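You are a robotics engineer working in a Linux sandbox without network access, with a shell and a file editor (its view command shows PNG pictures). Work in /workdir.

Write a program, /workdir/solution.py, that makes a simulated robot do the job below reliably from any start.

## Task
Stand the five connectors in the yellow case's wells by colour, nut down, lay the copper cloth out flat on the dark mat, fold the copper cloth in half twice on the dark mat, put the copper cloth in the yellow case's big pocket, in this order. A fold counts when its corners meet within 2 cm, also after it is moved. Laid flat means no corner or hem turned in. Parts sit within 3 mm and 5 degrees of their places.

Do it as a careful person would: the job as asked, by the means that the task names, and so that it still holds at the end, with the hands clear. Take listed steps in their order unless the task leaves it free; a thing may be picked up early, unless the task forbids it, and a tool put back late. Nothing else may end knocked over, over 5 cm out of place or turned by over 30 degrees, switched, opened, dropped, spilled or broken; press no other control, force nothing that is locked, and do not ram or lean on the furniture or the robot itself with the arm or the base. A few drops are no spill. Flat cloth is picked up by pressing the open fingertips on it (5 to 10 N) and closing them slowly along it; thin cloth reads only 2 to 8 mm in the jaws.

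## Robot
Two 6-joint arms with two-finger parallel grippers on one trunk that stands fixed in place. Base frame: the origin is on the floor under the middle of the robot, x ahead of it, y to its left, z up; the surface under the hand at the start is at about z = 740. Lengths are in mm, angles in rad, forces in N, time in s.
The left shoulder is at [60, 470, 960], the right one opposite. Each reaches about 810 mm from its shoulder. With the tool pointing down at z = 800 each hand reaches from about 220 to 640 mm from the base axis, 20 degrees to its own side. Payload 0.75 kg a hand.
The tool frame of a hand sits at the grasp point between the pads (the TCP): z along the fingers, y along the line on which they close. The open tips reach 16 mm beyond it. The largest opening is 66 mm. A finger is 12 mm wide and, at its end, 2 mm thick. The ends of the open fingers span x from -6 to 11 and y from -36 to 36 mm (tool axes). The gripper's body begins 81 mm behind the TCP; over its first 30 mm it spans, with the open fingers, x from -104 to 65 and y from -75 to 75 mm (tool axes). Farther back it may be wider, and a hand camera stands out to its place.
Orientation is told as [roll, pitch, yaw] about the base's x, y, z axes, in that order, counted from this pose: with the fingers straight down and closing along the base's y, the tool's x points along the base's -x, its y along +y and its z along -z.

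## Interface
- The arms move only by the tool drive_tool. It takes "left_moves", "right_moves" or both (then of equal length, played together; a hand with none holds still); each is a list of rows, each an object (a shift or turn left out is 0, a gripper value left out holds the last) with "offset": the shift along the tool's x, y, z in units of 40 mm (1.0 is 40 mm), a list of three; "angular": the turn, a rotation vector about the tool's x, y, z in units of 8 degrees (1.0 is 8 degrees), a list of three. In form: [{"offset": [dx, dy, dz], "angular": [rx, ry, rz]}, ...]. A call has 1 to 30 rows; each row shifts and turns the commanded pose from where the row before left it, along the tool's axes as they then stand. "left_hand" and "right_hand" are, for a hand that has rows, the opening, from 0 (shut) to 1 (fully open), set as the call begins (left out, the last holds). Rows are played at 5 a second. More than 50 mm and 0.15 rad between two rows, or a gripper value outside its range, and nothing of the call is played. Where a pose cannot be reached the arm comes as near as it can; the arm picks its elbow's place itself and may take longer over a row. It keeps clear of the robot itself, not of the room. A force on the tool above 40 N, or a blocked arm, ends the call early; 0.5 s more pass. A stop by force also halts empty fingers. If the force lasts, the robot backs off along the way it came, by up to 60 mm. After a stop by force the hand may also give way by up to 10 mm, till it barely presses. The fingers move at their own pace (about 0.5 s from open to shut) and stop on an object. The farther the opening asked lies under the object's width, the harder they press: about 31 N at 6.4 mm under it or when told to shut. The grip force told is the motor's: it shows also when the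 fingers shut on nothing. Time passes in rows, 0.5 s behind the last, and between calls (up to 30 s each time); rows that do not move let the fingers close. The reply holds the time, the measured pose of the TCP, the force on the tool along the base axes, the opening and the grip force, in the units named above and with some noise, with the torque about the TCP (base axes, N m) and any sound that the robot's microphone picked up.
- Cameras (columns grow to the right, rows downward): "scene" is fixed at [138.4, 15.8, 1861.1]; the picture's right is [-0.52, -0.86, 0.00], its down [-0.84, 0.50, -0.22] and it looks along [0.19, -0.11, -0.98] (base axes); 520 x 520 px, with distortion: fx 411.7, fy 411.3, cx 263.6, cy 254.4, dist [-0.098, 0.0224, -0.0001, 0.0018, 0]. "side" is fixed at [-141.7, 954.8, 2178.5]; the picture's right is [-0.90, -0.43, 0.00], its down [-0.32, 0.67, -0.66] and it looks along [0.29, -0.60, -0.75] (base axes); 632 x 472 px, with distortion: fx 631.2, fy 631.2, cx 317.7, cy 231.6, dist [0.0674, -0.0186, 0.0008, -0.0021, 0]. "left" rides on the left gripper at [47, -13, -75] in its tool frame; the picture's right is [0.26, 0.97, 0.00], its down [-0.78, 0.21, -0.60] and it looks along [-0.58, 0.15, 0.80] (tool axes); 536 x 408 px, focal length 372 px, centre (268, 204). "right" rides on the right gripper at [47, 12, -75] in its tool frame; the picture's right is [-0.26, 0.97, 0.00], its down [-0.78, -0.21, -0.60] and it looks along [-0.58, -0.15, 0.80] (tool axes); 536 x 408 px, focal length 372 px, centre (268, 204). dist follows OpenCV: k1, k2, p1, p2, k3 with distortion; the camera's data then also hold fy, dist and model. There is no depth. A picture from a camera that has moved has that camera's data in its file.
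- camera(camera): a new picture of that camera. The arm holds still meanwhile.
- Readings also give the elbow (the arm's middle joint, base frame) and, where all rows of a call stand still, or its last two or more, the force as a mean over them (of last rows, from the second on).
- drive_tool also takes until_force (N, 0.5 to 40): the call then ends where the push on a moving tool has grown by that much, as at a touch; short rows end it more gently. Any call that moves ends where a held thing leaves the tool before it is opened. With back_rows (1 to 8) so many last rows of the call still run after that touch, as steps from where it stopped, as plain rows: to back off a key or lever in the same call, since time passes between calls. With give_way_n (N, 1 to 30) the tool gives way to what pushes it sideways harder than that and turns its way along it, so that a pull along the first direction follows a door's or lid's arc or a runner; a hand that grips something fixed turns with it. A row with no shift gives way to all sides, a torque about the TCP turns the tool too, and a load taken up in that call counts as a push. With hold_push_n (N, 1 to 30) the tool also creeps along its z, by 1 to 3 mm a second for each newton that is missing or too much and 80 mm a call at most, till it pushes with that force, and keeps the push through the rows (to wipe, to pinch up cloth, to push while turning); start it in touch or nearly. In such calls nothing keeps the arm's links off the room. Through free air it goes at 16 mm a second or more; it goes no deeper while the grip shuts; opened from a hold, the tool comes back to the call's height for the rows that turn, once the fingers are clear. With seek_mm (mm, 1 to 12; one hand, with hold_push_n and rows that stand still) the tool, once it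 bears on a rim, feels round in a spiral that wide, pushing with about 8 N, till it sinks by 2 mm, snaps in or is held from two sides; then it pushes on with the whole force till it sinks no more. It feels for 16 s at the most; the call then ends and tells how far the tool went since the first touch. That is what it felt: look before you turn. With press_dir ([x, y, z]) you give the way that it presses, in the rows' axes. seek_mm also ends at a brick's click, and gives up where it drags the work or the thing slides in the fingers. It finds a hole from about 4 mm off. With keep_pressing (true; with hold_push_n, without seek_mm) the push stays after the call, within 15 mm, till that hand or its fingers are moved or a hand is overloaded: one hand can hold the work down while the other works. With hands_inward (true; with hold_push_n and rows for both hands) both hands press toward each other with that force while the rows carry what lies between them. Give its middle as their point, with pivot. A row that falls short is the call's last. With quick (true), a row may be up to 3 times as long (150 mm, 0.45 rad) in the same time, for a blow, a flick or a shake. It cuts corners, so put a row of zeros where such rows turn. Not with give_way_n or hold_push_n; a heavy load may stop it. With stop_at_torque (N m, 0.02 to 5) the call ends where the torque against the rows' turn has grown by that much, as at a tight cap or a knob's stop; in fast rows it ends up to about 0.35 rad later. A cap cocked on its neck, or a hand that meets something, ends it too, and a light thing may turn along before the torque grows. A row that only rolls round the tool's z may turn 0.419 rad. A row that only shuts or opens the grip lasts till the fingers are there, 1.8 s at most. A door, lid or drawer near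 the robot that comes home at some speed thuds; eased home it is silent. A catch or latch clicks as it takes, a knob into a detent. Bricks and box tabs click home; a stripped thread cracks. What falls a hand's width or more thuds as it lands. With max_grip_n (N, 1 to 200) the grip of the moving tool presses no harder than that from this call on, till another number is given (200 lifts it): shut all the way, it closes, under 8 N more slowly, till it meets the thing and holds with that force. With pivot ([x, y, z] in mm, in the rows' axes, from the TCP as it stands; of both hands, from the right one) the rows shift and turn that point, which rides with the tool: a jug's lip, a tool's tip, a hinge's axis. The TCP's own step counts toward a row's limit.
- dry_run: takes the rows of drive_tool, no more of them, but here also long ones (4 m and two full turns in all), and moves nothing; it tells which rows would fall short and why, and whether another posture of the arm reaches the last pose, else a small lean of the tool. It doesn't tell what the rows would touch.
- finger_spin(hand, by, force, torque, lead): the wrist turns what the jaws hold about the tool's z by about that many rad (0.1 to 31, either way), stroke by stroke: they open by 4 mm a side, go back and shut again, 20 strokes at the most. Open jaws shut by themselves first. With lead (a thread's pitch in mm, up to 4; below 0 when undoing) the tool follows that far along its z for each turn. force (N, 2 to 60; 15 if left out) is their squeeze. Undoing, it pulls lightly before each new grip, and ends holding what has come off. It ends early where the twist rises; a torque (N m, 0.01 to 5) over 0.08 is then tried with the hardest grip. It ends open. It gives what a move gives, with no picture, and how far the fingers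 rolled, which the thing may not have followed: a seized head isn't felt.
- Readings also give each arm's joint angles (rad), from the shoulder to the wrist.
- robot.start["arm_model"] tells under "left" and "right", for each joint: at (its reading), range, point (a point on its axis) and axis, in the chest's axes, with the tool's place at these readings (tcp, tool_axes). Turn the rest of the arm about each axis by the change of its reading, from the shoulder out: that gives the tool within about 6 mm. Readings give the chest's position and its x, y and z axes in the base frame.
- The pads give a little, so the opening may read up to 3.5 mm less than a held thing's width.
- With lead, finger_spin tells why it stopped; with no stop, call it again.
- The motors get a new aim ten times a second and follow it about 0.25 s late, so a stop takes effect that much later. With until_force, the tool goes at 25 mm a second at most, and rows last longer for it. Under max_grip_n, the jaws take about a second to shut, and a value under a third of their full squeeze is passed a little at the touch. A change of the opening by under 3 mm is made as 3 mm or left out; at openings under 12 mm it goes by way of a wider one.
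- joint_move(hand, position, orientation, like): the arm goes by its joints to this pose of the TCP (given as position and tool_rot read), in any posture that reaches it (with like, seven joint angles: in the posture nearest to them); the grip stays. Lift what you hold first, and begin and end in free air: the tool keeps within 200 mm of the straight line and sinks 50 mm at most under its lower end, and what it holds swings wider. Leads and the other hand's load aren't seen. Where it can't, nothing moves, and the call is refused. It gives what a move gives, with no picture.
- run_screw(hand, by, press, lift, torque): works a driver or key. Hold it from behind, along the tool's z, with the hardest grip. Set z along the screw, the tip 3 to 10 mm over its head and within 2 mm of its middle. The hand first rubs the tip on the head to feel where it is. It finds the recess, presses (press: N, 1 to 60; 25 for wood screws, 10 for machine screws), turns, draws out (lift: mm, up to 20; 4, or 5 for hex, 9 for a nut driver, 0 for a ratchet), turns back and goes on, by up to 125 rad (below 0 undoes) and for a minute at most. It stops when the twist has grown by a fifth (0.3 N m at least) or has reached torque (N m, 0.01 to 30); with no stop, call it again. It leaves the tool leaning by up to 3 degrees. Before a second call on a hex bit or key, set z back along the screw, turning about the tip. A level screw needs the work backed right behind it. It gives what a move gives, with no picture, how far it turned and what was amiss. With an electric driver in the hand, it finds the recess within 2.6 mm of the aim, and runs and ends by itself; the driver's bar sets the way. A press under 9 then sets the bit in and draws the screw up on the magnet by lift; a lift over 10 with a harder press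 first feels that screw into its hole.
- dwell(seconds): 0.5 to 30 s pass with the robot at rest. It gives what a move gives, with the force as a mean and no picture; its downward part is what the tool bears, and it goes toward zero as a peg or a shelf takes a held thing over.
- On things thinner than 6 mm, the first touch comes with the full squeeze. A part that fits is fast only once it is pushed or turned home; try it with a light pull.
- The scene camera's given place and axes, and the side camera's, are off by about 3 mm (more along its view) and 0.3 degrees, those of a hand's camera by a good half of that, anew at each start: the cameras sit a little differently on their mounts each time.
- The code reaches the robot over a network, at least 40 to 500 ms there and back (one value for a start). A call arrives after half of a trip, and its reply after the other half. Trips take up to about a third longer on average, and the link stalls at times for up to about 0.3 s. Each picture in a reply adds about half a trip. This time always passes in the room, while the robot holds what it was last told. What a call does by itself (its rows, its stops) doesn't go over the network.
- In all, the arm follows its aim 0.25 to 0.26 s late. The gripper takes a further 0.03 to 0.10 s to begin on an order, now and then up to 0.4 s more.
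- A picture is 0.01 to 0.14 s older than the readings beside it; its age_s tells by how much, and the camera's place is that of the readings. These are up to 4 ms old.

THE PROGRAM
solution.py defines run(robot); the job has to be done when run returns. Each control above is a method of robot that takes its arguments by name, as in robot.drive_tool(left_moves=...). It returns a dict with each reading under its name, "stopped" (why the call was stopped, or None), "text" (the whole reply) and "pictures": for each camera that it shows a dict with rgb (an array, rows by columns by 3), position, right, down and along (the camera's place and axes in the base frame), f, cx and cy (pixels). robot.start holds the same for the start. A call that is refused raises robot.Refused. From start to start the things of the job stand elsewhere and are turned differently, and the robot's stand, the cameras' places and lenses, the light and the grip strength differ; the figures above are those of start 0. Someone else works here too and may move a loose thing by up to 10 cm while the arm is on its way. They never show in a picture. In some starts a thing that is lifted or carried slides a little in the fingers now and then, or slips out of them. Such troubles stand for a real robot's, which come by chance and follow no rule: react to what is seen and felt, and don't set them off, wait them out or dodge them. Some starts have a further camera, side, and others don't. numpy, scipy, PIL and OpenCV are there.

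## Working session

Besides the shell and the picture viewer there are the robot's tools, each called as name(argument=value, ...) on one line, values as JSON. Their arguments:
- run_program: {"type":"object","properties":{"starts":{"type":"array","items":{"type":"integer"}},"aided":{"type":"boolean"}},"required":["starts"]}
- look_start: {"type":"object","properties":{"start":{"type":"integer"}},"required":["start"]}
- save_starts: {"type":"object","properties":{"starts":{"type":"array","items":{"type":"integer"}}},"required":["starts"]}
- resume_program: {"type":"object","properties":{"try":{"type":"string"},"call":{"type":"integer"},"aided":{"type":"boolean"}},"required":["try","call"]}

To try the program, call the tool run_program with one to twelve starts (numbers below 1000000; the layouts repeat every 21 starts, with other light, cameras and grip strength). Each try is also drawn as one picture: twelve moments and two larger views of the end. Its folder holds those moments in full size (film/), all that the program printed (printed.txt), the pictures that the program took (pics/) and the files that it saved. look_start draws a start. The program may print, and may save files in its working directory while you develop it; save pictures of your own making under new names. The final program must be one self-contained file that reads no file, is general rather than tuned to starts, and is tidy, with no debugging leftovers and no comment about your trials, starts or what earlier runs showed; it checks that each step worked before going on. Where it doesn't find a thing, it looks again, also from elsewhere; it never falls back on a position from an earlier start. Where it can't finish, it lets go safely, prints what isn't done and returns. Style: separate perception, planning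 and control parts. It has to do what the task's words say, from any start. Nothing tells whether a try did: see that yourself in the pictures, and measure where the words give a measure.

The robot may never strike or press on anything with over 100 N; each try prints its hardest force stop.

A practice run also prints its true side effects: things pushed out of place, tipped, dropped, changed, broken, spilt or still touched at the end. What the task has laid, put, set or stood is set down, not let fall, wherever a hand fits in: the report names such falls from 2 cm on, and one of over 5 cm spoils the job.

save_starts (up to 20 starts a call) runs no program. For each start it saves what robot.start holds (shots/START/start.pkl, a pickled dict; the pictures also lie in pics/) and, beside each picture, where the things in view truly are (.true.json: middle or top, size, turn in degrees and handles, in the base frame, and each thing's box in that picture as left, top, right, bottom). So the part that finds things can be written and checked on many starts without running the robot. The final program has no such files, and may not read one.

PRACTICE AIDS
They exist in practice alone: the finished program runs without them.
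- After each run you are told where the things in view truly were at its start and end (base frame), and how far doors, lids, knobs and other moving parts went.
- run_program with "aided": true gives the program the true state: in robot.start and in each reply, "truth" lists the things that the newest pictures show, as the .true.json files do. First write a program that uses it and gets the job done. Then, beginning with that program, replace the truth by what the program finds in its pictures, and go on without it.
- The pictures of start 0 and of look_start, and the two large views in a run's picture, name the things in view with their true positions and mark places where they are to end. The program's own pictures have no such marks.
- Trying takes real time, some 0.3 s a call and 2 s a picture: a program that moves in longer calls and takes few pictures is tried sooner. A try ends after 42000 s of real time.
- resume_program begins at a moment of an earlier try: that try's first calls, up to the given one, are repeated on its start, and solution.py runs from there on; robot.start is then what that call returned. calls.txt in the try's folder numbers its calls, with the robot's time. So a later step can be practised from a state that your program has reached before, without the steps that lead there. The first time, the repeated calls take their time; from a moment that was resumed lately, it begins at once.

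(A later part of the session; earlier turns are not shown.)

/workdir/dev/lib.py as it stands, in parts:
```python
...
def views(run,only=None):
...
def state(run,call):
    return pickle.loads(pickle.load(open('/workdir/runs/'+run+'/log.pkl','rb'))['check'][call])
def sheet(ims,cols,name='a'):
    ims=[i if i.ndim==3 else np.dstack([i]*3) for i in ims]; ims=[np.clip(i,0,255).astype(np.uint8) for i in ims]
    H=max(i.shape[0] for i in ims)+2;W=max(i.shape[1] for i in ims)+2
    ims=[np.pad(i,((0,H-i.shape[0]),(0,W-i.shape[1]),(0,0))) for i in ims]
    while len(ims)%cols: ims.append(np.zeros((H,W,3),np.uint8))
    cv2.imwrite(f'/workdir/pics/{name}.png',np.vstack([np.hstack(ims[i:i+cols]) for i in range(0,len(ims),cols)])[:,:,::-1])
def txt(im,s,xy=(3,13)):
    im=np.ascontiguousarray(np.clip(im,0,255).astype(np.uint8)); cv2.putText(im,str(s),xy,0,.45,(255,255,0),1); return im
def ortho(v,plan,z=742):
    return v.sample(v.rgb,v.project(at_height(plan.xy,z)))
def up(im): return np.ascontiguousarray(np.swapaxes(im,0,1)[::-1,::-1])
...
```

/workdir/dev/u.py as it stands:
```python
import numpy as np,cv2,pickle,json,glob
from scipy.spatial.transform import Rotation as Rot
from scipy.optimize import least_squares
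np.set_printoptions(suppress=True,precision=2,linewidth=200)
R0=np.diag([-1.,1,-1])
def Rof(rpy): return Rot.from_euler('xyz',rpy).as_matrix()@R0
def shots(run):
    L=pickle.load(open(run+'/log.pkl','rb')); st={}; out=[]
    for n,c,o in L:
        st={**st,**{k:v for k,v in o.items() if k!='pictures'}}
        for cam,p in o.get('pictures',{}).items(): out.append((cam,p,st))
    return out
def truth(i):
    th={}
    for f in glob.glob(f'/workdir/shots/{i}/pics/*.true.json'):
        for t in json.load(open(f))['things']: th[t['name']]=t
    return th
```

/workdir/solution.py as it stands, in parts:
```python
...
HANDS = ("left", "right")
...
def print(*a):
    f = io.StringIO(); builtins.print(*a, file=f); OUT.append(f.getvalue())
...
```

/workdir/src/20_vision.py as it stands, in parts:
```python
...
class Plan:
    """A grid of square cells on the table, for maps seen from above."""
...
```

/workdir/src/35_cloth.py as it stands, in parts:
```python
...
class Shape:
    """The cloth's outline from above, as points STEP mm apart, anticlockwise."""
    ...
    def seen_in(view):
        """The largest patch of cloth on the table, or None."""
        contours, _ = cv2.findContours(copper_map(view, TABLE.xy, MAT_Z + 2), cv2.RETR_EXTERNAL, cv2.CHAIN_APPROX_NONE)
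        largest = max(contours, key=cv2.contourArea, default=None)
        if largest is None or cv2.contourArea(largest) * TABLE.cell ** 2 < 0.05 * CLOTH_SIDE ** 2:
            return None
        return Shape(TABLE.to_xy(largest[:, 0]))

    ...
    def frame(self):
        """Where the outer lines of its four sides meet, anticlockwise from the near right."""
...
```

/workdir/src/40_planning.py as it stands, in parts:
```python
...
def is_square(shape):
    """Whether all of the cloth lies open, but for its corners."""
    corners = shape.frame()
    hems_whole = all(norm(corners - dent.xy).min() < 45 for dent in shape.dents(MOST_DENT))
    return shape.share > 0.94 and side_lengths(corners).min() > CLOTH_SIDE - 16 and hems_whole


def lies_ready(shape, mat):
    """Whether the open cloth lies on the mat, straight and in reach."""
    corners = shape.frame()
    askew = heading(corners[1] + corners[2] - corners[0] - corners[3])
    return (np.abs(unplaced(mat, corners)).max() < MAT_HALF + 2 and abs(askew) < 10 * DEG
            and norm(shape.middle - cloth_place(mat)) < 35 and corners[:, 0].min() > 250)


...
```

run_program(starts=[120,121,122,123,124,125,126,127,128,129,130,131], aided=true)

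```text
start 120: the program ran to its end; ended at 704 s after 454 calls; force stops 0; side effects: none; picture: runs/064_start120/film.png
truly, at the start (base frame, mm): red attenuator middle [328.0, -551.0, 768.0], turned 80.0 degrees; orange attenuator middle [241.0, -596.0, 768.0], turned 32.0 degrees; blue attenuator middle [259.0, -270.0, 768.0], turned 103.0 degrees; white finned load middle [235.0, -507.0, 769.0], turned -177.0 degrees; green stub aerial middle [228.0, -436.0, 780.0], turned -93.0 degrees; copper cloth middle [465.0, 301.0, 760.0], its own corners [[540.0, 359.0, 752.0], [464.0, 313.0, 741.0], [378.0, 220.0, 741.0], [533.0, 325.0, 741.0]], 19% lying open; dark mat top [430.0, -30.0, 742.0], turned -90.0 degrees; yellow case's big pocket top [465.0, -375.0, 744.0], turned -90.0 degrees; yellow case middle [435.0, -375.0, 757.0], turned -90.0 degrees
truly, at the end (base frame, mm): red attenuator middle [328.0, -551.0, 768.0], turned 80.0 degrees; orange attenuator middle [241.0, -596.0, 768.0], turned 32.0 degrees; blue attenuator middle [259.0, -270.0, 768.0], turned 103.0 degrees; white finned load middle [235.0, -507.0, 769.0], turned -177.0 degrees; green stub aerial middle [228.0, -436.0, 780.0], turned -93.0 degrees; copper cloth middle [389.0, 2.0, 747.0], its own corners [[310.0, 79.0, 743.0], [307.0, 73.0, 743.0], [315.0, 82.0, 750.0], [318.0, 83.0, 744.0]], 26% lying open; dark mat top [430.0, -30.0, 742.0], turned -90.0 degrees; yellow case's big pocket top [465.0, -375.0, 744.0], turned -90.0 degrees
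19 O D 39 S 48 L 95 A L 99 B 80 A L 98 A L 98 B 95 F1 50 (11) e9 F2 26 (15) TIME t704

start 121: the program ran to its end; ended at 672 s after 400 calls; force stops 0; side effects: none; picture: runs/064_start121/film.png
truly, at the start (base frame, mm): red attenuator middle [294.0, -476.0, 768.0], turned -116.0 degrees; orange attenuator middle [305.0, -538.0, 768.0], turned 105.0 degrees; blue attenuator middle [309.0, -394.0, 768.0], turned 91.0 degrees; white finned load middle [421.0, -603.0, 769.0], turned -90.0 degrees; green stub aerial middle [362.0, -641.0, 780.0], turned 141.0 degrees; copper cloth middle [434.0, 265.0, 760.0], its own corners [[520.0, 311.0, 750.0], [436.0, 270.0, 741.0], [339.0, 178.0, 741.0], [493.0, 279.0, 748.0]], 19% lying open; dark mat top [480.0, -80.0, 742.0], turned -90.0 degrees; yellow case's big pocket top [515.0, -425.0, 744.0], turned -90.0 degrees; yellow case middle [485.0, -425.0, 757.0], turned -90.0 degrees
truly, at the end (base frame, mm): red attenuator middle [294.0, -476.0, 768.0], turned -116.0 degrees; orange attenuator middle [305.0, -538.0, 768.0], turned 105.0 degrees; blue attenuator middle [309.0, -394.0, 768.0], turned 91.0 degrees; white finned load middle [421.0, -603.0, 769.0], turned -90.0 degrees; green stub aerial middle [362.0, -641.0, 780.0], turned 141.0 degrees; copper cloth middle [431.0, -50.0, 744.0], its own corners [[591.0, 94.0, 743.0], [569.0, -199.0, 743.0], [285.0, -205.0, 753.0], [272.0, 114.0, 747.0]], 91% lying open; dark mat top [480.0, -80.0, 742.0], turned -90.0 degrees; yellow case's big pocket top [515.0, -425.0, 744.0], turned -90.0 degrees; yellow case middle [485.0, -425.0, 757.0], turned -90.0 degrees
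19 O D 36 D 33 D 32 S 40 L 79 A L 97 B 86 A L 100 B 91 TIME t671

start 122: the program ran to its end; ended at 685 s after 449 calls; force stops 0; side effects: none; picture: runs/064_start122/film.png
truly, at the start (base frame, mm): red attenuator middle [238.0, -486.0, 768.0], turned 147.0 degrees; orange attenuator middle [244.0, -547.0, 768.0], turned 110.0 degrees; blue attenuator middle [258.0, -327.0, 768.0], turned -118.0 degrees; white finned load middle [318.0, -577.0, 769.0], turned -95.0 degrees; green stub aerial middle [233.0, -383.0, 780.0], turned -77.0 degrees; copper cloth middle [446.0, 259.0, 759.0], its own corners [[481.0, 358.0, 755.0], [448.0, 268.0, 741.0], [406.0, 142.0, 741.0], [494.0, 313.0, 741.0]], 19% lying open; dark mat top [430.0, -80.0, 742.0], turned -90.0 degrees; yellow case's big pocket top [465.0, -425.0, 744.0], turned -90.0 degrees; yellow case middle [435.0, -425.0, 757.0], turned -90.0 degrees
truly, at the end (base frame, mm): red attenuator middle [238.0, -486.0, 768.0], turned 147.0 degrees; orange attenuator middle [244.0, -547.0, 768.0], turned 110.0 degrees; blue attenuator middle [258.0, -327.0, 768.0], turned -118.0 degrees; white finned load middle [318.0, -577.0, 769.0], turned -95.0 degrees; green stub aerial middle [233.0, -383.0, 780.0], turned -77.0 degrees; copper cloth middle [418.0, -46.0, 744.0], its own corners [[272.0, -205.0, 743.0], [255.0, 115.0, 753.0], [547.0, 111.0, 743.0], [578.0, -194.0, 743.0]], 92% lying open; dark mat top [430.0, -80.0, 742.0], turned -90.0 degrees; yellow case's big pocket top [465.0, -425.0, 744.0], turned -90.0 degrees; yellow case middle [435.0, -425.0, 757.0], turned -90.0 degrees
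19 O D 48 S 50 L 98 B 81 A L ! 65 O D 54 S 45 L 99 B 87 A L 99 B 92 TIME t685

start 123: the program ran to its end; ended at 670 s after 376 calls; force stops 0; side effects: none; picture: runs/064_start123/film.png
truly, at the start (base frame, mm): red attenuator middle [328.0, -505.0, 768.0], turned 9.0 degrees; orange attenuator middle [275.0, -492.0, 768.0], turned 2.0 degrees; blue attenuator middle [241.0, -216.0, 768.0], turned -95.0 degrees; white finned load middle [422.0, -517.0, 769.0], turned 180.0 degrees; green stub aerial middle [250.0, -301.0, 780.0], turned 69.0 degrees; copper cloth middle [376.0, 340.0, 760.0], its own corners [[441.0, 421.0, 741.0], [361.0, 351.0, 741.0], [284.0, 285.0, 741.0], [455.0, 352.0, 741.0]], 21% lying open; dark mat top [430.0, 20.0, 742.0], turned -90.0 degrees; yellow case's big pocket top [465.0, -325.0, 744.0], turned -90.0 degrees; yellow case middle [435.0, -325.0, 757.0], turned -90.0 degrees; leaflet middle [772.0, -65.0, 873.0], turned -89.0 degrees
truly, at the end (base frame, mm): red attenuator middle [328.0, -505.0, 768.0], turned 9.0 degrees; orange attenuator middle [275.0, -492.0, 768.0], turned 2.0 degrees; blue attenuator middle [241.0, -216.0, 768.0], turned -95.0 degrees; white finned load middle [422.0, -517.0, 769.0], turned 180.0 degrees; green stub aerial middle [250.0, -301.0, 780.0], turned 69.0 degrees; copper cloth middle [427.0, 38.0, 743.0], its own corners [[586.0, -115.0, 743.0], [592.0, 201.0, 743.0], [266.0, 198.0, 752.0], [275.0, -117.0, 749.0]], 99% lying open; dark mat top [430.0, 20.0, 742.0], turned -90.0 degrees; yellow case's big pocket top [465.0, -325.0, 744.0], turned -90.0 degrees
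21 O D 42 S 37 L 88 A L 99 A L 99 B 87 A L ! 32 O D 32 D 51 S 50 L 99 TIME t669

start 124: the program ran to its end; ended at 645 s after 418 calls; force stops 0; side effects: none; picture: runs/064_start124/film.png
truly, at the start (base frame, mm): red attenuator middle [233.0, -478.0, 768.0], turned 39.0 degrees; orange attenuator middle [247.0, -398.0, 768.0], turned -79.0 degrees; blue attenuator middle [223.0, -313.0, 768.0], turned -94.0 degrees; white finned load middle [384.0, -555.0, 769.0], turned 66.0 degrees; green stub aerial middle [242.0, -560.0, 780.0], turned 35.0 degrees; copper cloth middle [353.0, 261.0, 761.0], its own corners [[437.0, 315.0, 753.0], [353.0, 275.0, 741.0], [264.0, 173.0, 743.0], [426.0, 274.0, 741.0]], 18% lying open; dark mat top [430.0, -30.0, 742.0], turned -90.0 degrees; yellow case's big pocket top [465.0, -375.0, 744.0], turned -90.0 degrees; yellow case middle [435.0, -375.0, 757.0], turned -90.0 degrees
truly, at the end (base frame, mm): red attenuator middle [233.0, -478.0, 768.0], turned 39.0 degrees; orange attenuator middle [247.0, -398.0, 768.0], turned -79.0 degrees; blue attenuator middle [223.0, -313.0, 768.0], turned -94.0 degrees; white finned load middle [384.0, -555.0, 769.0], turned 66.0 degrees; green stub aerial middle [242.0, -560.0, 780.0], turned 35.0 degrees; copper cloth middle [416.0, 3.0, 745.0], its own corners [[587.0, -159.0, 743.0], [266.0, -150.0, 743.0], [253.0, 163.0, 743.0], [528.0, 158.0, 743.0]], 88% lying open; dark mat top [430.0, -30.0, 742.0], turned -90.0 degrees; yellow case's big pocket top [465.0, -375.0, 744.0], turned -90.0 degrees
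18 O D 32 D 42 S 34 ! 38 O D 57 S 42 L 93 A L 100 B 91 A L 97 B 88 TIME t645

start 125: the program ran to its end; ended at 648 s after 421 calls; force stops 0; side effects: shield cloth is still touched; picture: runs/064_start125/film.png
truly, at the start (base frame, mm): red attenuator middle [308.0, -556.0, 768.0], turned 43.0 degrees; orange attenuator middle [227.0, -360.0, 768.0], turned -122.0 degrees; blue attenuator middle [222.0, -280.0, 768.0], turned -91.0 degrees; white finned load middle [254.0, -453.0, 769.0], turned -92.0 degrees; green stub aerial middle [261.0, -313.0, 780.0], turned 127.0 degrees; copper cloth middle [410.0, 294.0, 760.0], its own corners [[468.0, 370.0, 744.0], [405.0, 307.0, 741.0], [325.0, 206.0, 741.0], [484.0, 346.0, 741.0]], 21% lying open; dark mat top [430.0, -30.0, 742.0], turned -90.0 degrees; yellow case's big pocket top [465.0, -375.0, 744.0], turned -90.0 degrees; yellow case middle [435.0, -375.0, 757.0], turned -90.0 degrees
truly, at the end (base frame, mm): red attenuator middle [308.0, -556.0, 768.0], turned 43.0 degrees; orange attenuator middle [227.0, -360.0, 768.0], turned -122.0 degrees; blue attenuator middle [222.0, -280.0, 768.0], turned -91.0 degrees; white finned load middle [254.0, -453.0, 769.0], turned -92.0 degrees; green stub aerial middle [261.0, -313.0, 780.0], turned 127.0 degrees; copper cloth middle [352.0, 254.0, 751.0], its own corners [[314.0, 175.0, 753.0], [456.0, 115.0, 761.0], [220.0, 176.0, 742.0], [303.0, 313.0, 762.0]], 39% lying open; dark mat top [430.0, -30.0, 742.0], turned -90.0 degrees; yellow case's big pocket top [465.0, -375.0, 744.0], turned -90.0 degrees; leaflet middle [772.0, -190.0, 873.0], turned -93.0 degrees
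21 O D 31 S 45 L 96 A L 96 B 93 A L 99 B 97 F1 51 (21) e21 G D 39 O TIME t648

start 126: the program ran to its end; ended at 658 s after 416 calls; force stops 0; side effects: none; picture: runs/064_start126/film.png
truly, at the start (base frame, mm): red attenuator middle [313.0, -581.0, 768.0], turned -94.0 degrees; orange attenuator middle [222.0, -409.0, 768.0], turned -172.0 degrees; blue attenuator middle [226.0, -301.0, 768.0], turned -99.0 degrees; white finned load middle [252.0, -523.0, 769.0], turned -159.0 degrees; green stub aerial middle [259.0, -344.0, 780.0], turned -52.0 degrees; copper cloth middle [429.0, 303.0, 762.0], its own corners [[524.0, 330.0, 741.0], [429.0, 302.0, 741.0], [327.0, 242.0, 741.0], [506.0, 333.0, 760.0]], 19% lying open; dark mat top [430.0, -30.0, 742.0], turned -90.0 degrees; yellow case's big pocket top [465.0, -375.0, 744.0], turned -90.0 degrees; yellow case middle [435.0, -375.0, 757.0], turned -90.0 degrees
truly, at the end (base frame, mm): red attenuator middle [313.0, -581.0, 768.0], turned -94.0 degrees; orange attenuator middle [222.0, -409.0, 768.0], turned -172.0 degrees; blue attenuator middle [226.0, -301.0, 768.0], turned -99.0 degrees; white finned load middle [252.0, -523.0, 769.0], turned -159.0 degrees; green stub aerial middle [259.0, -344.0, 780.0], turned -52.0 degrees; copper cloth middle [428.0, 1.0, 743.0], its own corners [[272.0, -168.0, 743.0], [277.0, 136.0, 756.0], [585.0, 169.0, 743.0], [594.0, -145.0, 743.0]], 100% lying open; dark mat top [430.0, -30.0, 742.0], turned -90.0 degrees; yellow case's big pocket top [465.0, -375.0, 744.0], turned -90.0 degrees
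19 O D 45 S 48 L 91 A L 97 A L 99 B 88 A L 100 B 89 A L 100 TIME t658

start 127: the program ran to its end; ended at 705 s after 359 calls; force stops 0; side effects: none; picture: runs/064_start127/film.png
truly, at the start (base frame, mm): red attenuator middle [255.0, -479.0, 768.0], turned -88.0 degrees; orange attenuator middle [253.0, -360.0, 768.0], turned -36.0 degrees; blue attenuator middle [227.0, -282.0, 768.0], turned -95.0 degrees; white finned load middle [350.0, -569.0, 769.0], turned 108.0 degrees; green stub aerial middle [292.0, -560.0, 780.0], turned -145.0 degrees; copper cloth middle [443.0, 336.0, 757.0], its own corners [[533.0, 379.0, 741.0], [437.0, 352.0, 741.0], [334.0, 273.0, 741.0], [510.0, 322.0, 741.0]], 21% lying open; dark mat top [430.0, -30.0, 742.0], turned -90.0 degrees; yellow case's big pocket top [465.0, -375.0, 744.0], turned -90.0 degrees; yellow case middle [435.0, -375.0, 757.0], turned -90.0 degrees
truly, at the end (base frame, mm): red attenuator middle [255.0, -479.0, 768.0], turned -88.0 degrees; orange attenuator middle [253.0, -360.0, 768.0], turned -36.0 degrees; blue attenuator middle [227.0, -282.0, 768.0], turned -95.0 degrees; white finned load middle [350.0, -569.0, 769.0], turned 108.0 degrees; green stub aerial middle [292.0, -560.0, 780.0], turned -145.0 degrees; copper cloth middle [388.0, 35.0, 746.0], its own corners [[255.0, -138.0, 743.0], [570.0, -86.0, 743.0], [400.0, 185.0, 745.0], [236.0, 184.0, 752.0]], 80% lying open; dark mat top [430.0, -30.0, 742.0], turned -90.0 degrees; yellow case's big pocket top [465.0, -375.0, 744.0], turned -90.0 degrees
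21 O D 30 S 42 L 89 A L 94 A L 100 B 96 A L 99 B 80 TIME t704

start 128: the program ran to its end; ended at 609 s after 341 calls; force stops 0; side effects: none; picture: runs/064_start128/film.png
truly, at the start (base frame, mm): red attenuator middle [251.0, -373.0, 768.0], turned -73.0 degrees; orange attenuator middle [253.0, -451.0, 768.0], turned -97.0 degrees; blue attenuator middle [244.0, -270.0, 768.0], turned -95.0 degrees; white finned load middle [333.0, -562.0, 769.0], turned 32.0 degrees; green stub aerial middle [237.0, -318.0, 780.0], turned 74.0 degrees; copper cloth middle [402.0, 297.0, 759.0], its own corners [[458.0, 384.0, 741.0], [398.0, 311.0, 741.0], [334.0, 197.0, 741.0], [466.0, 361.0, 741.0]], 23% lying open; dark mat top [430.0, -30.0, 742.0], turned -90.0 degrees; yellow case's big pocket top [465.0, -375.0, 744.0], turned -90.0 degrees; yellow case middle [435.0, -375.0, 757.0], turned -90.0 degrees
truly, at the end (base frame, mm): red attenuator middle [251.0, -373.0, 768.0], turned -73.0 degrees; orange attenuator middle [253.0, -451.0, 768.0], turned -97.0 degrees; blue attenuator middle [244.0, -270.0, 768.0], turned -95.0 degrees; white finned load middle [333.0, -562.0, 769.0], turned 32.0 degrees; green stub aerial middle [237.0, -318.0, 780.0], turned 74.0 degrees; copper cloth middle [463.0, -390.0, 748.0], its own corners [[387.0, -311.0, 747.0], [389.0, -314.0, 745.0], [384.0, -316.0, 752.0], [384.0, -312.0, 746.0]], 26% lying open; dark mat top [430.0, -30.0, 742.0], turned -90.0 degrees; yellow case's big pocket top [465.0, -378.0, 744.0], turned -90.0 degrees; yellow case middle [435.0, -378.0, 757.0], turned -90.0 degrees
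23 O D 34 S 43 L 95 A L 97 B 100 F1 51 (6) e7 F2 26 (12) FQ g4 27 (8) e6 W g7 26 (9) e6 END1 t609

start 129: the program ran to its end; ended at 703 s after 371 calls; force stops 0; side effects: none; picture: runs/064_start129/film.png
truly, at the start (base frame, mm): red attenuator middle [417.0, -635.0, 768.0], turned -1.0 degrees; orange attenuator middle [291.0, -512.0, 768.0], turned -87.0 degrees; blue attenuator middle [296.0, -447.0, 768.0], turned 178.0 degrees; white finned load middle [381.0, -587.0, 769.0], turned -72.0 degrees; green stub aerial middle [304.0, -318.0, 780.0], turned 170.0 degrees; copper cloth middle [471.0, 295.0, 761.0], its own corners [[546.0, 360.0, 749.0], [461.0, 302.0, 741.0], [380.0, 218.0, 741.0], [530.0, 288.0, 752.0]], 17% lying open; dark mat top [480.0, -80.0, 742.0], turned -90.0 degrees; yellow case's big pocket top [515.0, -425.0, 744.0], turned -90.0 degrees; yellow case middle [485.0, -425.0, 757.0], turned -90.0 degrees
truly, at the end (base frame, mm): red attenuator middle [417.0, -635.0, 768.0], turned -1.0 degrees; orange attenuator middle [291.0, -512.0, 768.0], turned -87.0 degrees; blue attenuator middle [296.0, -447.0, 768.0], turned 178.0 degrees; white finned load middle [381.0, -587.0, 769.0], turned -72.0 degrees; green stub aerial middle [304.0, -318.0, 780.0], turned 170.0 degrees; copper cloth middle [441.0, -48.0, 744.0], its own corners [[275.0, 114.0, 743.0], [571.0, 88.0, 762.0], [609.0, -212.0, 749.0], [288.0, -203.0, 757.0]], 94% lying open; dark mat top [480.0, -80.0, 742.0], turned -90.0 degrees; yellow case's big pocket top [515.0, -425.0, 744.0], turned -90.0 degrees; yellow case middle [485.0, -425.0, 757.0], turned -90.0 degrees
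17 O D 45 D 46 D 43 S 48 L 89 A L 96 B 95 A L 100 B 94 TIME t701

start 130: the program ran to its end; ended at 672 s after 405 calls; force stops 0; side effects: shield cloth is still touched; picture: runs/064_start130/film.png
truly, at the start (base frame, mm): red attenuator middle [281.0, -480.0, 768.0], turned -136.0 degrees; orange attenuator middle [445.0, -532.0, 768.0], turned -56.0 degrees; blue attenuator middle [289.0, -280.0, 768.0], turned -80.0 degrees; white finned load middle [378.0, -529.0, 769.0], turned -111.0 degrees; green stub aerial middle [286.0, -369.0, 780.0], turned -108.0 degrees; copper cloth middle [451.0, 274.0, 759.0], its own corners [[503.0, 358.0, 750.0], [448.0, 287.0, 741.0], [364.0, 184.0, 741.0], [534.0, 336.0, 741.0]], 24% lying open; dark mat top [480.0, -30.0, 742.0], turned -90.0 degrees; yellow case's big pocket top [515.0, -375.0, 744.0], turned -90.0 degrees; yellow case middle [485.0, -375.0, 757.0], turned -90.0 degrees
truly, at the end (base frame, mm): red attenuator middle [281.0, -480.0, 768.0], turned -136.0 degrees; orange attenuator middle [445.0, -532.0, 768.0], turned -56.0 degrees; blue attenuator middle [289.0, -280.0, 768.0], turned -80.0 degrees; white finned load middle [378.0, -529.0, 769.0], turned -111.0 degrees; green stub aerial middle [286.0, -369.0, 780.0], turned -108.0 degrees; copper cloth middle [475.0, 41.0, 750.0], its own corners [[380.0, 34.0, 742.0], [547.0, 205.0, 766.0], [361.0, 15.0, 756.0], [543.0, -162.0, 782.0]], 43% lying open; dark mat top [480.0, -30.0, 742.0], turned -90.0 degrees; yellow case's big pocket top [515.0, -375.0, 744.0], turned -90.0 degrees; yellow case middle [485.0, -375.0, 757.0], turned -90.0 degrees; leaflet middle [829.0, -73.0, 873.0], turned -101.0 degrees
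24 O D 33 S 49 L 98 B 93 F1 49 (7) e9 F2 26 (46) FQ g8 27 (37) e36 Dt 26 (18) e16 Dt 26 (18) e18 G D 28 O D 72 D 50 S 44 TIME t672

start 131: the program ran to its end; ended at 667 s after 366 calls; force stops 0; side effects: shield cloth is still touched; picture: runs/064_start131/film.png
truly, at the start (base frame, mm): red attenuator middle [241.0, -361.0, 768.0], turned -16.0 degrees; orange attenuator middle [259.0, -409.0, 768.0], turned -100.0 degrees; blue attenuator middle [241.0, -274.0, 768.0], turned -85.0 degrees; white finned load middle [241.0, -494.0, 769.0], turned 85.0 degrees; green stub aerial middle [238.0, -315.0, 780.0], turned -85.0 degrees; copper cloth middle [439.0, 307.0, 761.0], its own corners [[519.0, 359.0, 741.0], [435.0, 323.0, 741.0], [351.0, 230.0, 741.0], [489.0, 298.0, 741.0]], 19% lying open; dark mat top [430.0, -30.0, 742.0], turned -90.0 degrees; yellow case's big pocket top [465.0, -375.0, 744.0], turned -90.0 degrees; yellow case middle [435.0, -375.0, 757.0], turned -90.0 degrees
truly, at the end (base frame, mm): red attenuator middle [241.0, -361.0, 768.0], turned -16.0 degrees; orange attenuator middle [259.0, -409.0, 768.0], turned -100.0 degrees; blue attenuator middle [241.0, -274.0, 768.0], turned -85.0 degrees; white finned load middle [241.0, -494.0, 769.0], turned 85.0 degrees; green stub aerial middle [238.0, -315.0, 780.0], turned -85.0 degrees; copper cloth middle [483.0, 34.0, 752.0], its own corners [[534.0, -154.0, 773.0], [377.0, 35.0, 762.0], [556.0, 209.0, 754.0], [394.0, 31.0, 744.0]], 37% lying open; yellow case's big pocket top [465.0, -375.0, 744.0], turned -90.0 degrees; leaflet middle [751.0, -135.0, 873.0], turned -89.0 degrees; yellow case middle [435.0, -375.0, 757.0], turned -90.0 degrees
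19 O D 34 S 47 L 95 B 81 A L 72 A L 83 A L ! 41 O D 33 D 37 S 39 TIME t666
```

```bash
cd /workdir/runs; for s in 120 122 127 128 130; do echo == $s; grep -v 'text:' 064_start$s/log.txt | grep -E 'BLUNT|STROKED|slid|SMOOTH|stopped' | head -22 | cut -c1-110; done
```

```text
== 120
[140] SMOOTH t=248 
   [143] BLUNT 3.9 [580,145] short 13 z 10 sides [310,314]
   [143] BLUNT 2.1 [591,-182] short 13 z 0 sides [313,314]
   [147] BLUNT 3.3 [267,140] short -8 z 7 sides [303,310]
   [147] BLUNT 10.5 [256,-180] short 21 z 11 sides [303,313]
   [158] slid l [590,149] miss [4,-2,0] [1,-3,0]
   [160] STROKED l 2 short -3 z 9 diag 441 other 451
   [172] slid r [249,-187] miss [-1,1,2] [1,-1,-2]
   [174] STROKED r 4 short 19 z 9 diag 443 other 451
   [180] slid r [249,-187] miss [2,1,-1] [0,0,-1]
   [182] STROKED r 2 short 3 z 10 diag 458 other 436
   [193] slid l [260,147] miss [0,-1,2] [2,0,2]
   [195] STROKED l 2 short -47 z 5 diag 457 other 362
   [206] slid r [601,-186] miss [5,2,9] [-1,4,-1]
   [208] STROKED r 2 short 49 z 0 diag 455 other 362
[289] SMOOTH t=466 
   [292] BLUNT 6.1 [590,143] short 16 z 10 sides [311,314]
   [292] BLUNT 1.6 [594,-186] short 11 z 0 sides [313,314]
   [296] BLUNT 0.3 [264,140] short -8 z 5 sides [311,311]
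   [296] BLUNT 9.9 [266,-178] short 17 z 11 sides [311,313]
   [306] slid l [257,147] miss [-1,2,1] [3,1,1]
   [308] STROKED l 2 short -14 z 1 diag 465 other 416
== 122
[110] SMOOTH t=192 
   [113] BLUNT 0.7 [594,111] short 8 z 2 sides [320,325]
   [113] BLUNT 1.9 [586,-212] short 3 z 0 sides [318,320]
   [117] BLUNT 0.4 [269,107] short -0 z 6 sides [316,325]
   [117] BLUNT 2.7 [259,-215] short 1 z 0 sides [316,318]
   [128] slid l [602,117] miss [4,-2,0] [6,9,-1]
   [130] STROKED l 2 short 3 z 1 diag 464 other 445
   [140] slid r [252,-222] miss [0,1,0] [1,2,-1]
   [142] STROKED r 2 short -3 z 0 diag 468 other 440
   [153] slid l [262,114] miss [1,-2,2] [-1,0,2]
   [155] STROKED l 2 short -44 z 12 diag 448 other 371
   [166] slid r [593,-219] miss [4,1,9] [1,4,-1]
   [168] STROKED r 2 short 46 z 0 diag 445 other 370
  [192] stopped: stopped in row 4 (left hand): the held thing left the tool; the commanded pose is now the mea
   [192] SETBACK stopped in row 4 (left hand): the held thing left the tool; the commanded pose is now the mea
[266] SMOOTH t=434 
   [269] BLUNT 0.6 [597,94] short 5 z 1 sides [323,325]
   [269] BLUNT 0.9 [589,-229] short 2 z 0 sides [315,325]
   [273] BLUNT 1.6 [271,94] short -1 z 5 sides [308,323]
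   [273] BLUNT 7.8 [259,-228] short 15 z 15 sides [308,315]
   [283] slid l [604,101] miss [2,-2,-1] [-1,-2,-2]
   [285] STROKED l 2 short 1 z 1 diag 451 other 453
== 127
[171] SMOOTH t=370 
   [174] BLUNT 1.0 [594,149] short 3 z 6 sides [306,314]
   [174] BLUNT 17.3 [598,-178] short 35 z 0 sides [306,306]
   [178] BLUNT 10.8 [267,147] short 12 z 10 sides [310,314]
   [178] BLUNT 2.3 [268,-179] short 4 z 0 sides [306,310]
   [190] slid l [259,154] miss [-2,1,1] [1,0,-1]
   [192] STROKED l 4 short -1 z 11 diag 431 other 441
   [198] slid l [259,154] miss [3,-5,0] [-1,0,0]
   [200] STROKED l 2 short -2 z 10 diag 431 other 420
   [211] slid r [608,-182] miss [2,-1,2] [-1,2,0]
   [213] STROKED r 4 short 39 z 0 diag 427 other 420
   [220] slid r [608,-182] miss [1,0,6] [-1,2,0]
   [222] STROKED r 2 short 43 z 0 diag 424 other 426
   [234] slid l [604,154] miss [0,1,1] [2,3,1]
   [236] STROKED l 2 short -16 z 2 diag 459 other 418
   [246] slid r [261,-186] miss [1,1,1] [2,-2,-3]
   [248] STROKED r 2 short 12 z 0 diag 465 other 412
   [254] BLUNT 0.5 [601,160] short -2 z 2 sides [309,321]
   [254] BLUNT 16.2 [602,-165] short 36 z 0 sides [298,309]
   [258] BLUNT 1.1 [279,144] short -2 z 12 sides [316,321]
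   [258] BLUNT 0.8 [281,-169] short -4 z 0 sides [298,316]
[288] SMOOTH t=582 
== 128
[141] SMOOTH t=268 
   [144] BLUNT 2.3 [590,146] short 16 z 14 sides [315,315]
   [144] BLUNT 2.6 [586,-182] short 3 z 0 sides [315,320]
   [148] BLUNT 0.9 [266,155] short 2 z 0 sides [314,315]
   [148] BLUNT 3.6 [270,-172] short 1 z 0 sides [314,320]
   [158] slid l [259,162] miss [0,-2,2] [-2,0,2]
   [160] STROKED l 2 short -5 z 0 diag 465 other 401
   [171] slid r [596,-186] miss [4,2,7] [-1,1,1]
   [173] STROKED r 2 short 1 z 0 diag 469 other 400
   [185] slid l [600,151] miss [0,-1,0] [3,6,0]
   [187] STROKED l 2 short -20 z 7 diag 454 other 459
   [197] slid r [263,-179] miss [1,2,1] [2,0,-2]
   [199] STROKED r 2 short 11 z 0 diag 457 other 456
   [205] BLUNT 0.5 [606,167] short 10 z 11 sides [323,325]
   [205] BLUNT 0.5 [584,-163] short -2 z 0 sides [321,325]
   [209] BLUNT 0.5 [277,169] short -2 z 0 sides [320,323]
   [209] BLUNT 0.5 [265,-150] short -1 z 0 sides [320,321]
   [250] slid l [345,-21] miss [1,-2,4] [4,2,4]
   [300] slid r [396,-73] miss [-1,-2,-1] [-7,9,-1]
   [327] slid r [421,-194] miss [-1,1,5] [1,-2,0]
== 130
[111] SMOOTH t=201 
   [114] BLUNT 1.9 [614,154] short 5 z 1 sides [299,321]
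   [114] BLUNT 17.2 [610,-169] short 39 z 16 sides [298,299]
   [118] BLUNT 2.0 [284,147] short 0 z 5 sides [318,321]
   [118] BLUNT 2.3 [283,-175] short 5 z 0 sides [298,318]
   [127] slid l [622,160] miss [1,-1,2] [0,-2,2]
   [129] STROKED l 2 short 0 z 2 diag 463 other 414
   [140] slid r [276,-182] miss [1,4,2] [0,-2,-1]
   [142] STROKED r 2 short -1 z 0 diag 467 other 405
   [154] slid l [277,154] miss [1,0,2] [1,4,2]
   [156] STROKED l 2 short -18 z 4 diag 429 other 431
   [169] slid r [619,-174] miss [2,-7,-1] [0,5,-2]
   [171] STROKED r 4 short 43 z 16 diag 429 other 431
   [178] slid r [619,-174] miss [2,1,5] [-1,3,-1]
   [180] STROKED r 2 short 16 z 19 diag 456 other 433
   [186] BLUNT 0.5 [590,151] short -2 z 1 sides [312,316]
   [186] BLUNT -0.0 [609,-170] short 16 z 19 sides [316,318]
   [190] BLUNT 0.8 [280,155] short -10 z 4 sides [312,313]
   [190] BLUNT -0.0 [288,-151] short -4 z 0 sides [313,318]
   [230] slid l [337,-20] miss [1,-1,3] [3,-3,3]
   [277] slid r [444,-66] miss [-3,-3,-1] [2,-1,-1]
   [301] slid l [399,-65] miss [0,0,-1] [2,2,-1]
```

```bash
cd /workdir/dev; cat > t73.py <<'E'
from lib import *
import re
ims=[]
for d in sorted(glob.glob('/workdir/runs/'+sys.argv[1]+'_*')):
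    run=os.path.basename(d); L=[l for l in open(d+'/log.txt') if 'text:' not in l]
    calls=[]; flag=False
    for l in L:
        if 'SMOOTH' in l: flag=True
        if ' SHAPE ' in l and flag: calls.append(int(re.findall(r'\[(\d+)\]',l)[0])); flag=False
    for v in views(run,lambda d:d['call'] in calls[:2]):
        F=Shape.seen_in(v).frame(); m=F.mean(0); ims.append(txt(up(ortho(v,Plan(m-200,m+200,1.5)))*1.3,run[-3:]))
sheet(ims,6)
E
python3 t73.py 064
```

```text
(no output)
```

View /workdir/pics/a.png

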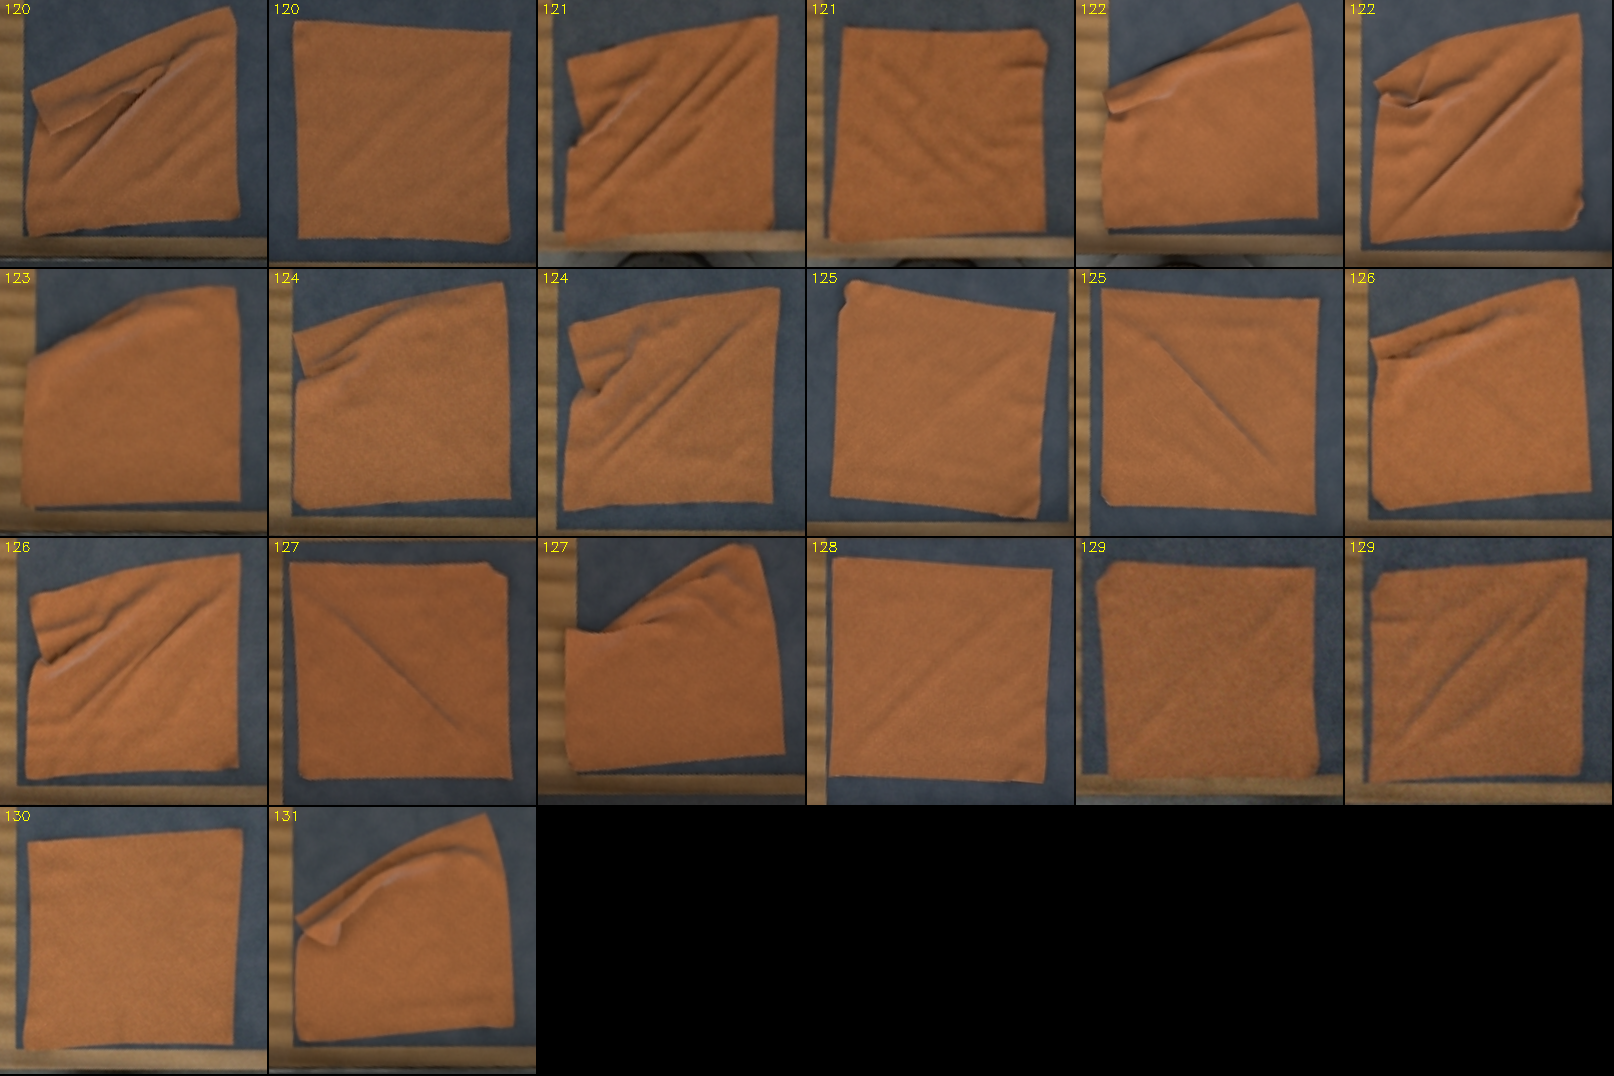

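```bash
cd /workdir/runs; ls -ld --time-style=full-iso 064_start*/log.txt 064_start120/solution.py 063_start129/log.txt | cut -c30-100; cd ../dev; cat > t74.py <<'E'
from lib import *
import re
for run in ('064_start122','064_start128'):
    C=pickle.load(open('/workdir/runs/'+run+'/log.pkl','rb'))['check']
    a,b=(129,147) if run[-1]=='2' else (160,178)
    for c in range(a,b):
        r=pickle.loads(C[c])['rig']['readings']; print(c,*[(np.array(r[h+'_position']).round().astype(int).tolist(),np.array(r[h+'_wrist_force']).round().astype(int).tolist()) for h in HANDS])
    break
E
python3 t74.py; grep -h -E 'STRIP|STACK' ../runs/064*/log.txt | cut -c1-140; grep -h 'text:' ../runs/064_start122/log.txt | sed -n '1,400p' | cut -c1-260 | grep -i -E 'press' | head -4
```

```text
28 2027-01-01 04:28:23.958140246 +0000 063_start129/log.txt
75 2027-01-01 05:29:11.926384087 +0000 064_start120/log.txt
39 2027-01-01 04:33:32.260043631 +0000 064_start120/solution.py
90 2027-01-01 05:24:49.121707210 +0000 064_start121/log.txt
03 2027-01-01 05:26:13.824966928 +0000 064_start122/log.txt
51 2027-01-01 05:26:43.960174282 +0000 064_start123/log.txt
45 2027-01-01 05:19:56.093050463 +0000 064_start124/log.txt
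08 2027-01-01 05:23:40.858236072 +0000 064_start125/log.txt
57 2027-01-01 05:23:45.866541766 +0000 064_start126/log.txt
99 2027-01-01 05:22:19.182385581 +0000 064_start127/log.txt
78 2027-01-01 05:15:35.850982979 +0000 064_start128/log.txt
96 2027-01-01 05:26:20.468712197 +0000 064_start129/log.txt
79 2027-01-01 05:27:47.362811939 +0000 064_start130/log.txt
40 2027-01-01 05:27:23.103890818 +0000 064_start131/log.txt
129 ([602, 124, 766], [1, 0, -1]) ([291, -180, 760], [0, -1, 10])
130 ([602, 124, 766], [1, 0, -1]) ([291, -180, 760], [0, -1, 10])
131 ([603, 123, 768], [1, -1, -1]) ([288, -183, 778], [2, 1, -2])
132 ([563, 76, 775], [5, -3, -1]) ([288, -183, 779], [1, 1, 0])
133 ([562, 71, 774], [2, -1, 0]) ([288, -183, 779], [2, 2, -1])
134 ([568, 66, 763], [-5, 6, 6]) ([287, -183, 779], [1, 1, -2])
135 ([570, 64, 763], [-7, 5, 7]) ([287, -183, 781], [1, 2, -2])
136 ([571, 63, 763], [-7, 6, 9]) ([289, -181, 779], [-1, 0, 1])
137 ([571, 63, 763], [-6, 6, 9]) ([290, -180, 761], [0, -1, 2])
138 ([571, 63, 763], [-6, 6, 8]) ([291, -180, 760], [-1, -1, 2])
139 ([571, 63, 763], [-6, 5, 9]) ([258, -214, 760], [4, 3, 5])
140 ([571, 63, 763], [-8, 8, 10]) ([251, -220, 759], [4, 4, 4])
141 ([572, 63, 763], [-6, 8, 10]) ([244, -226, 783], [1, 1, -1])
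142 ([572, 63, 763], [-6, 8, 10]) ([244, -226, 783], [1, 1, -1])
143 ([576, 60, 776], [-2, 2, -1]) ([244, -226, 784], [1, 1, -2])
144 ([306, 65, 782], [1, -3, -2]) ([538, -182, 790], [-5, -3, 0])
145 ([306, 66, 783], [2, -2, -2]) ([547, -177, 773], [-4, -2, 1])
146 ([306, 66, 783], [1, -2, -2]) ([552, -176, 761], [0, 0, 1])
   [405] STRIP 9.0 L [-5,-6,4] R [3,-1,11]
   [371] STRIP 21.4 L [0,-13,17] R [-6,-4,9]
   [238] STRIP 7.3 L [-4,-3,3] R [-2,1,1]
   [314] STACK 5.9 offset [-5,3] top [331,-58] [-2,2,1] [-6,3,1] [-2,2,8] bottom [331,-60,743] 3d 8
   [341] STACK 6.4 offset [2,4] top [384,-315] [-2,3,2] [-5,2,1] [-5,-2,7] bottom [389,-314,745] 3d 9
   [218] STRIP 9.2 L [0,5,5] R [-4,6,0]
   [291] STACK 36.5 offset [-35,-10] top [404,-47] [7,5,12] [22,9,3] [35,12,5] bottom [366,-54,748] 3d 37
   [306] STACK 15.7 offset [-14,-4] top [382,-52] [-6,0,15] [7,3,7] [11,4,12] bottom [366,-53,745] 3d 18
   [321] STACK 18.5 offset [-12,-6] top [376,-48] [-13,3,12] [1,7,8] [3,8,12] bottom [366,-53,743] 3d 18
```

```bash
cd /workdir/dev; cat > t75.py <<'E'
import sys,glob,re,numpy as np
for run in sorted(glob.glob('/workdir/runs/064_*')):
    L=[l for l in open(run+'/log.txt') if 'text:' not in l]
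    for i,l in enumerate(L):
        if 'SMOOTH' in l:
            B=[re.findall(r'BLUNT (\S+) \[(\S+),(\S+)\] short (\S+) z (\S+) sides \[(\d+),(\d+)',m)[0] for m in L[i+1:i+5]]; S={}
            for j,m in enumerate(L[i+5:]):
                if ' SHAPE ' in m: break
                if 'slid' in m: xy=np.array(re.findall(r'\[(-?\d+),(-?\d+)\] miss',m)[0],float); k=np.argmin([np.hypot(float(b[1])-xy[0],float(b[2])-xy[1]) for b in B])
                if 'STROKED' in m: S.setdefault(k,[]).append('s%s z%s d%s'%re.findall(r'short (\S+) z (\S+) diag (\d+)',m)[0])
            for k,b in enumerate(B):
                if float(b[0])>4.5: print(run[-3:],'FL FR NL NR'.split()[k],'b%s s%s z%s'%(b[0],b[3],b[4]),'->',S.get(k))
E
python3 t75.py; cd ../runs; for d in 063* 064*; do grep -h -B0 -E 'SHAPE|LAY_AGAIN|LAY_BY' $d/log.txt | grep -A1 LAY_BY | grep SHAPE | head -1 | cut -c1-110; done | head -0; cd ../dev; cat > t76.py <<'E'
from lib import *
import re
ims=[]
for d in sorted(sum([glob.glob('/workdir/runs/'+b+'_*') for b in sys.argv[1].split(',')],[])):
    run=os.path.basename(d); L=[l for l in open(d+'/log.txt') if 'text:' not in l]
    calls=[]; flag=False; n=0
    for i,l in enumerate(L):
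        if 'SMOOTH' in l: break
        if 'LAY_AGAIN' in l: n+=1
        if 'LAY_BY' in l: flag=True
        if ' SHAPE ' in l and flag:
            flag=False
            if any('LAY_AGAIN' in m for m in L[i:i+3]): calls.append((int(re.findall(r'\[(\d+)\]',l)[0]),n))
    for c,n in calls:
        v=views(run,lambda d:d['call']==c)[0]; s=Shape.seen_in(v); F=s.frame(); m=F.mean(0); mat=state(run,c)['job']['mat']
        ims.append(txt(up(ortho(v,Plan(m-200,m+200,2.0)))*1.3,'%s n%d sq%d rd%d'%(run[-3:],n,is_square(s),lies_ready(s,mat))))
sheet(ims,8)
E
python3 t76.py 062,063,064
```

```text
120 NR b10.5 s21 z11 -> ['s19 z9 d443', 's3 z10 d458']
120 FL b6.1 s16 z10 -> ['s27 z9 d407', 's12 z9 d421']
120 NR b9.9 s17 z11 -> ['s19 z9 d425', 's-12 z12 d455']
121 NL b9.4 s13 z13 -> ['s-15 z6 d454', 's-27 z4 d467']
121 NR b4.6 s16 z14 -> ['s29 z11 d440', 's12 z15 d455']
121 FR b15.6 s20 z0 -> ['s30 z0 d437', 's34 z0 d431']
121 NL b10.3 s21 z10 -> ['s29 z8 d402', 's-11 z4 d440']
122 NR b7.8 s15 z15 -> ['s23 z8 d443', 's21 z9 d443']
122 FR b11.2 s16 z5 -> ['s30 z5 d443', 's25 z0 d449']
122 NL b10.9 s18 z9 -> ['s23 z8 d407', 's-16 z10 d446']
123 FR b6.7 s21 z0 -> ['s68 z0 d454', 's68 z0 d454']
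123 NL b11.4 s15 z8 -> ['s-1 z9 d416', 's-59 z8 d455']
124 NL b10.3 s12 z9 -> ['s32 z9 d390', 's-26 z11 d448']
124 FL b6.1 s3 z0 -> ['s-3 z0 d456', 's-5 z0 d459']
124 NL b4.8 s-7 z0 -> ['s-19 z0 d453', 's-35 z0 d467']
125 FL b12.9 s18 z0 -> ['s31 z0 d397', 's36 z0 d393']
125 NL b4.9 s-5 z3 -> ['s-13 z0 d462', 's-16 z0 d464']
125 NR b11.3 s16 z2 -> ['s2 z0 d421', 's-27 z0 d450']
125 NL b12.4 s21 z11 -> ['s4 z13 d443', 's4 z14 d442']
126 FR b10.0 s11 z0 -> ['s27 z0 d443', 's26 z0 d444']
126 NL b11.2 s21 z12 -> ['s40 z10 d390', 's-15 z17 d445']
126 FL b7.2 s8 z0 -> ['s-1 z0 d431', 's-1 z0 d432']
126 NR b19.9 s33 z16 -> ['s35 z15 d430', 's3 z14 d460']
127 FR b17.3 s35 z0 -> ['s39 z0 d427', 's43 z0 d424']
127 NL b10.8 s12 z10 -> ['s-1 z11 d431', 's-2 z10 d431']
127 FR b4.7 s11 z0 -> ['s69 z0 d430', 's69 z0 d430']
129 FL b5.1 s17 z6 -> ['s20 z4 d407', 's17 z18 d409']
129 NL b4.8 s-0 z8 -> ['s-11 z-1 d464', 's-11 z0 d464']
129 NR b16.6 s26 z16 -> ['s30 z17 d390', 's-3 z14 d424']
129 FL b14.8 s38 z15 -> ['s33 z20 d422', 's3 z15 d452']
130 FR b17.2 s39 z16 -> ['s43 z16 d429', 's16 z19 d456']
131 NL b6.8 s13 z1 -> ['s28 z4 d384', 's-27 z7 d439']
131 NR b5.2 s-2 z5 -> ['s-6 z1 d463', 's-10 z3 d464']
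```

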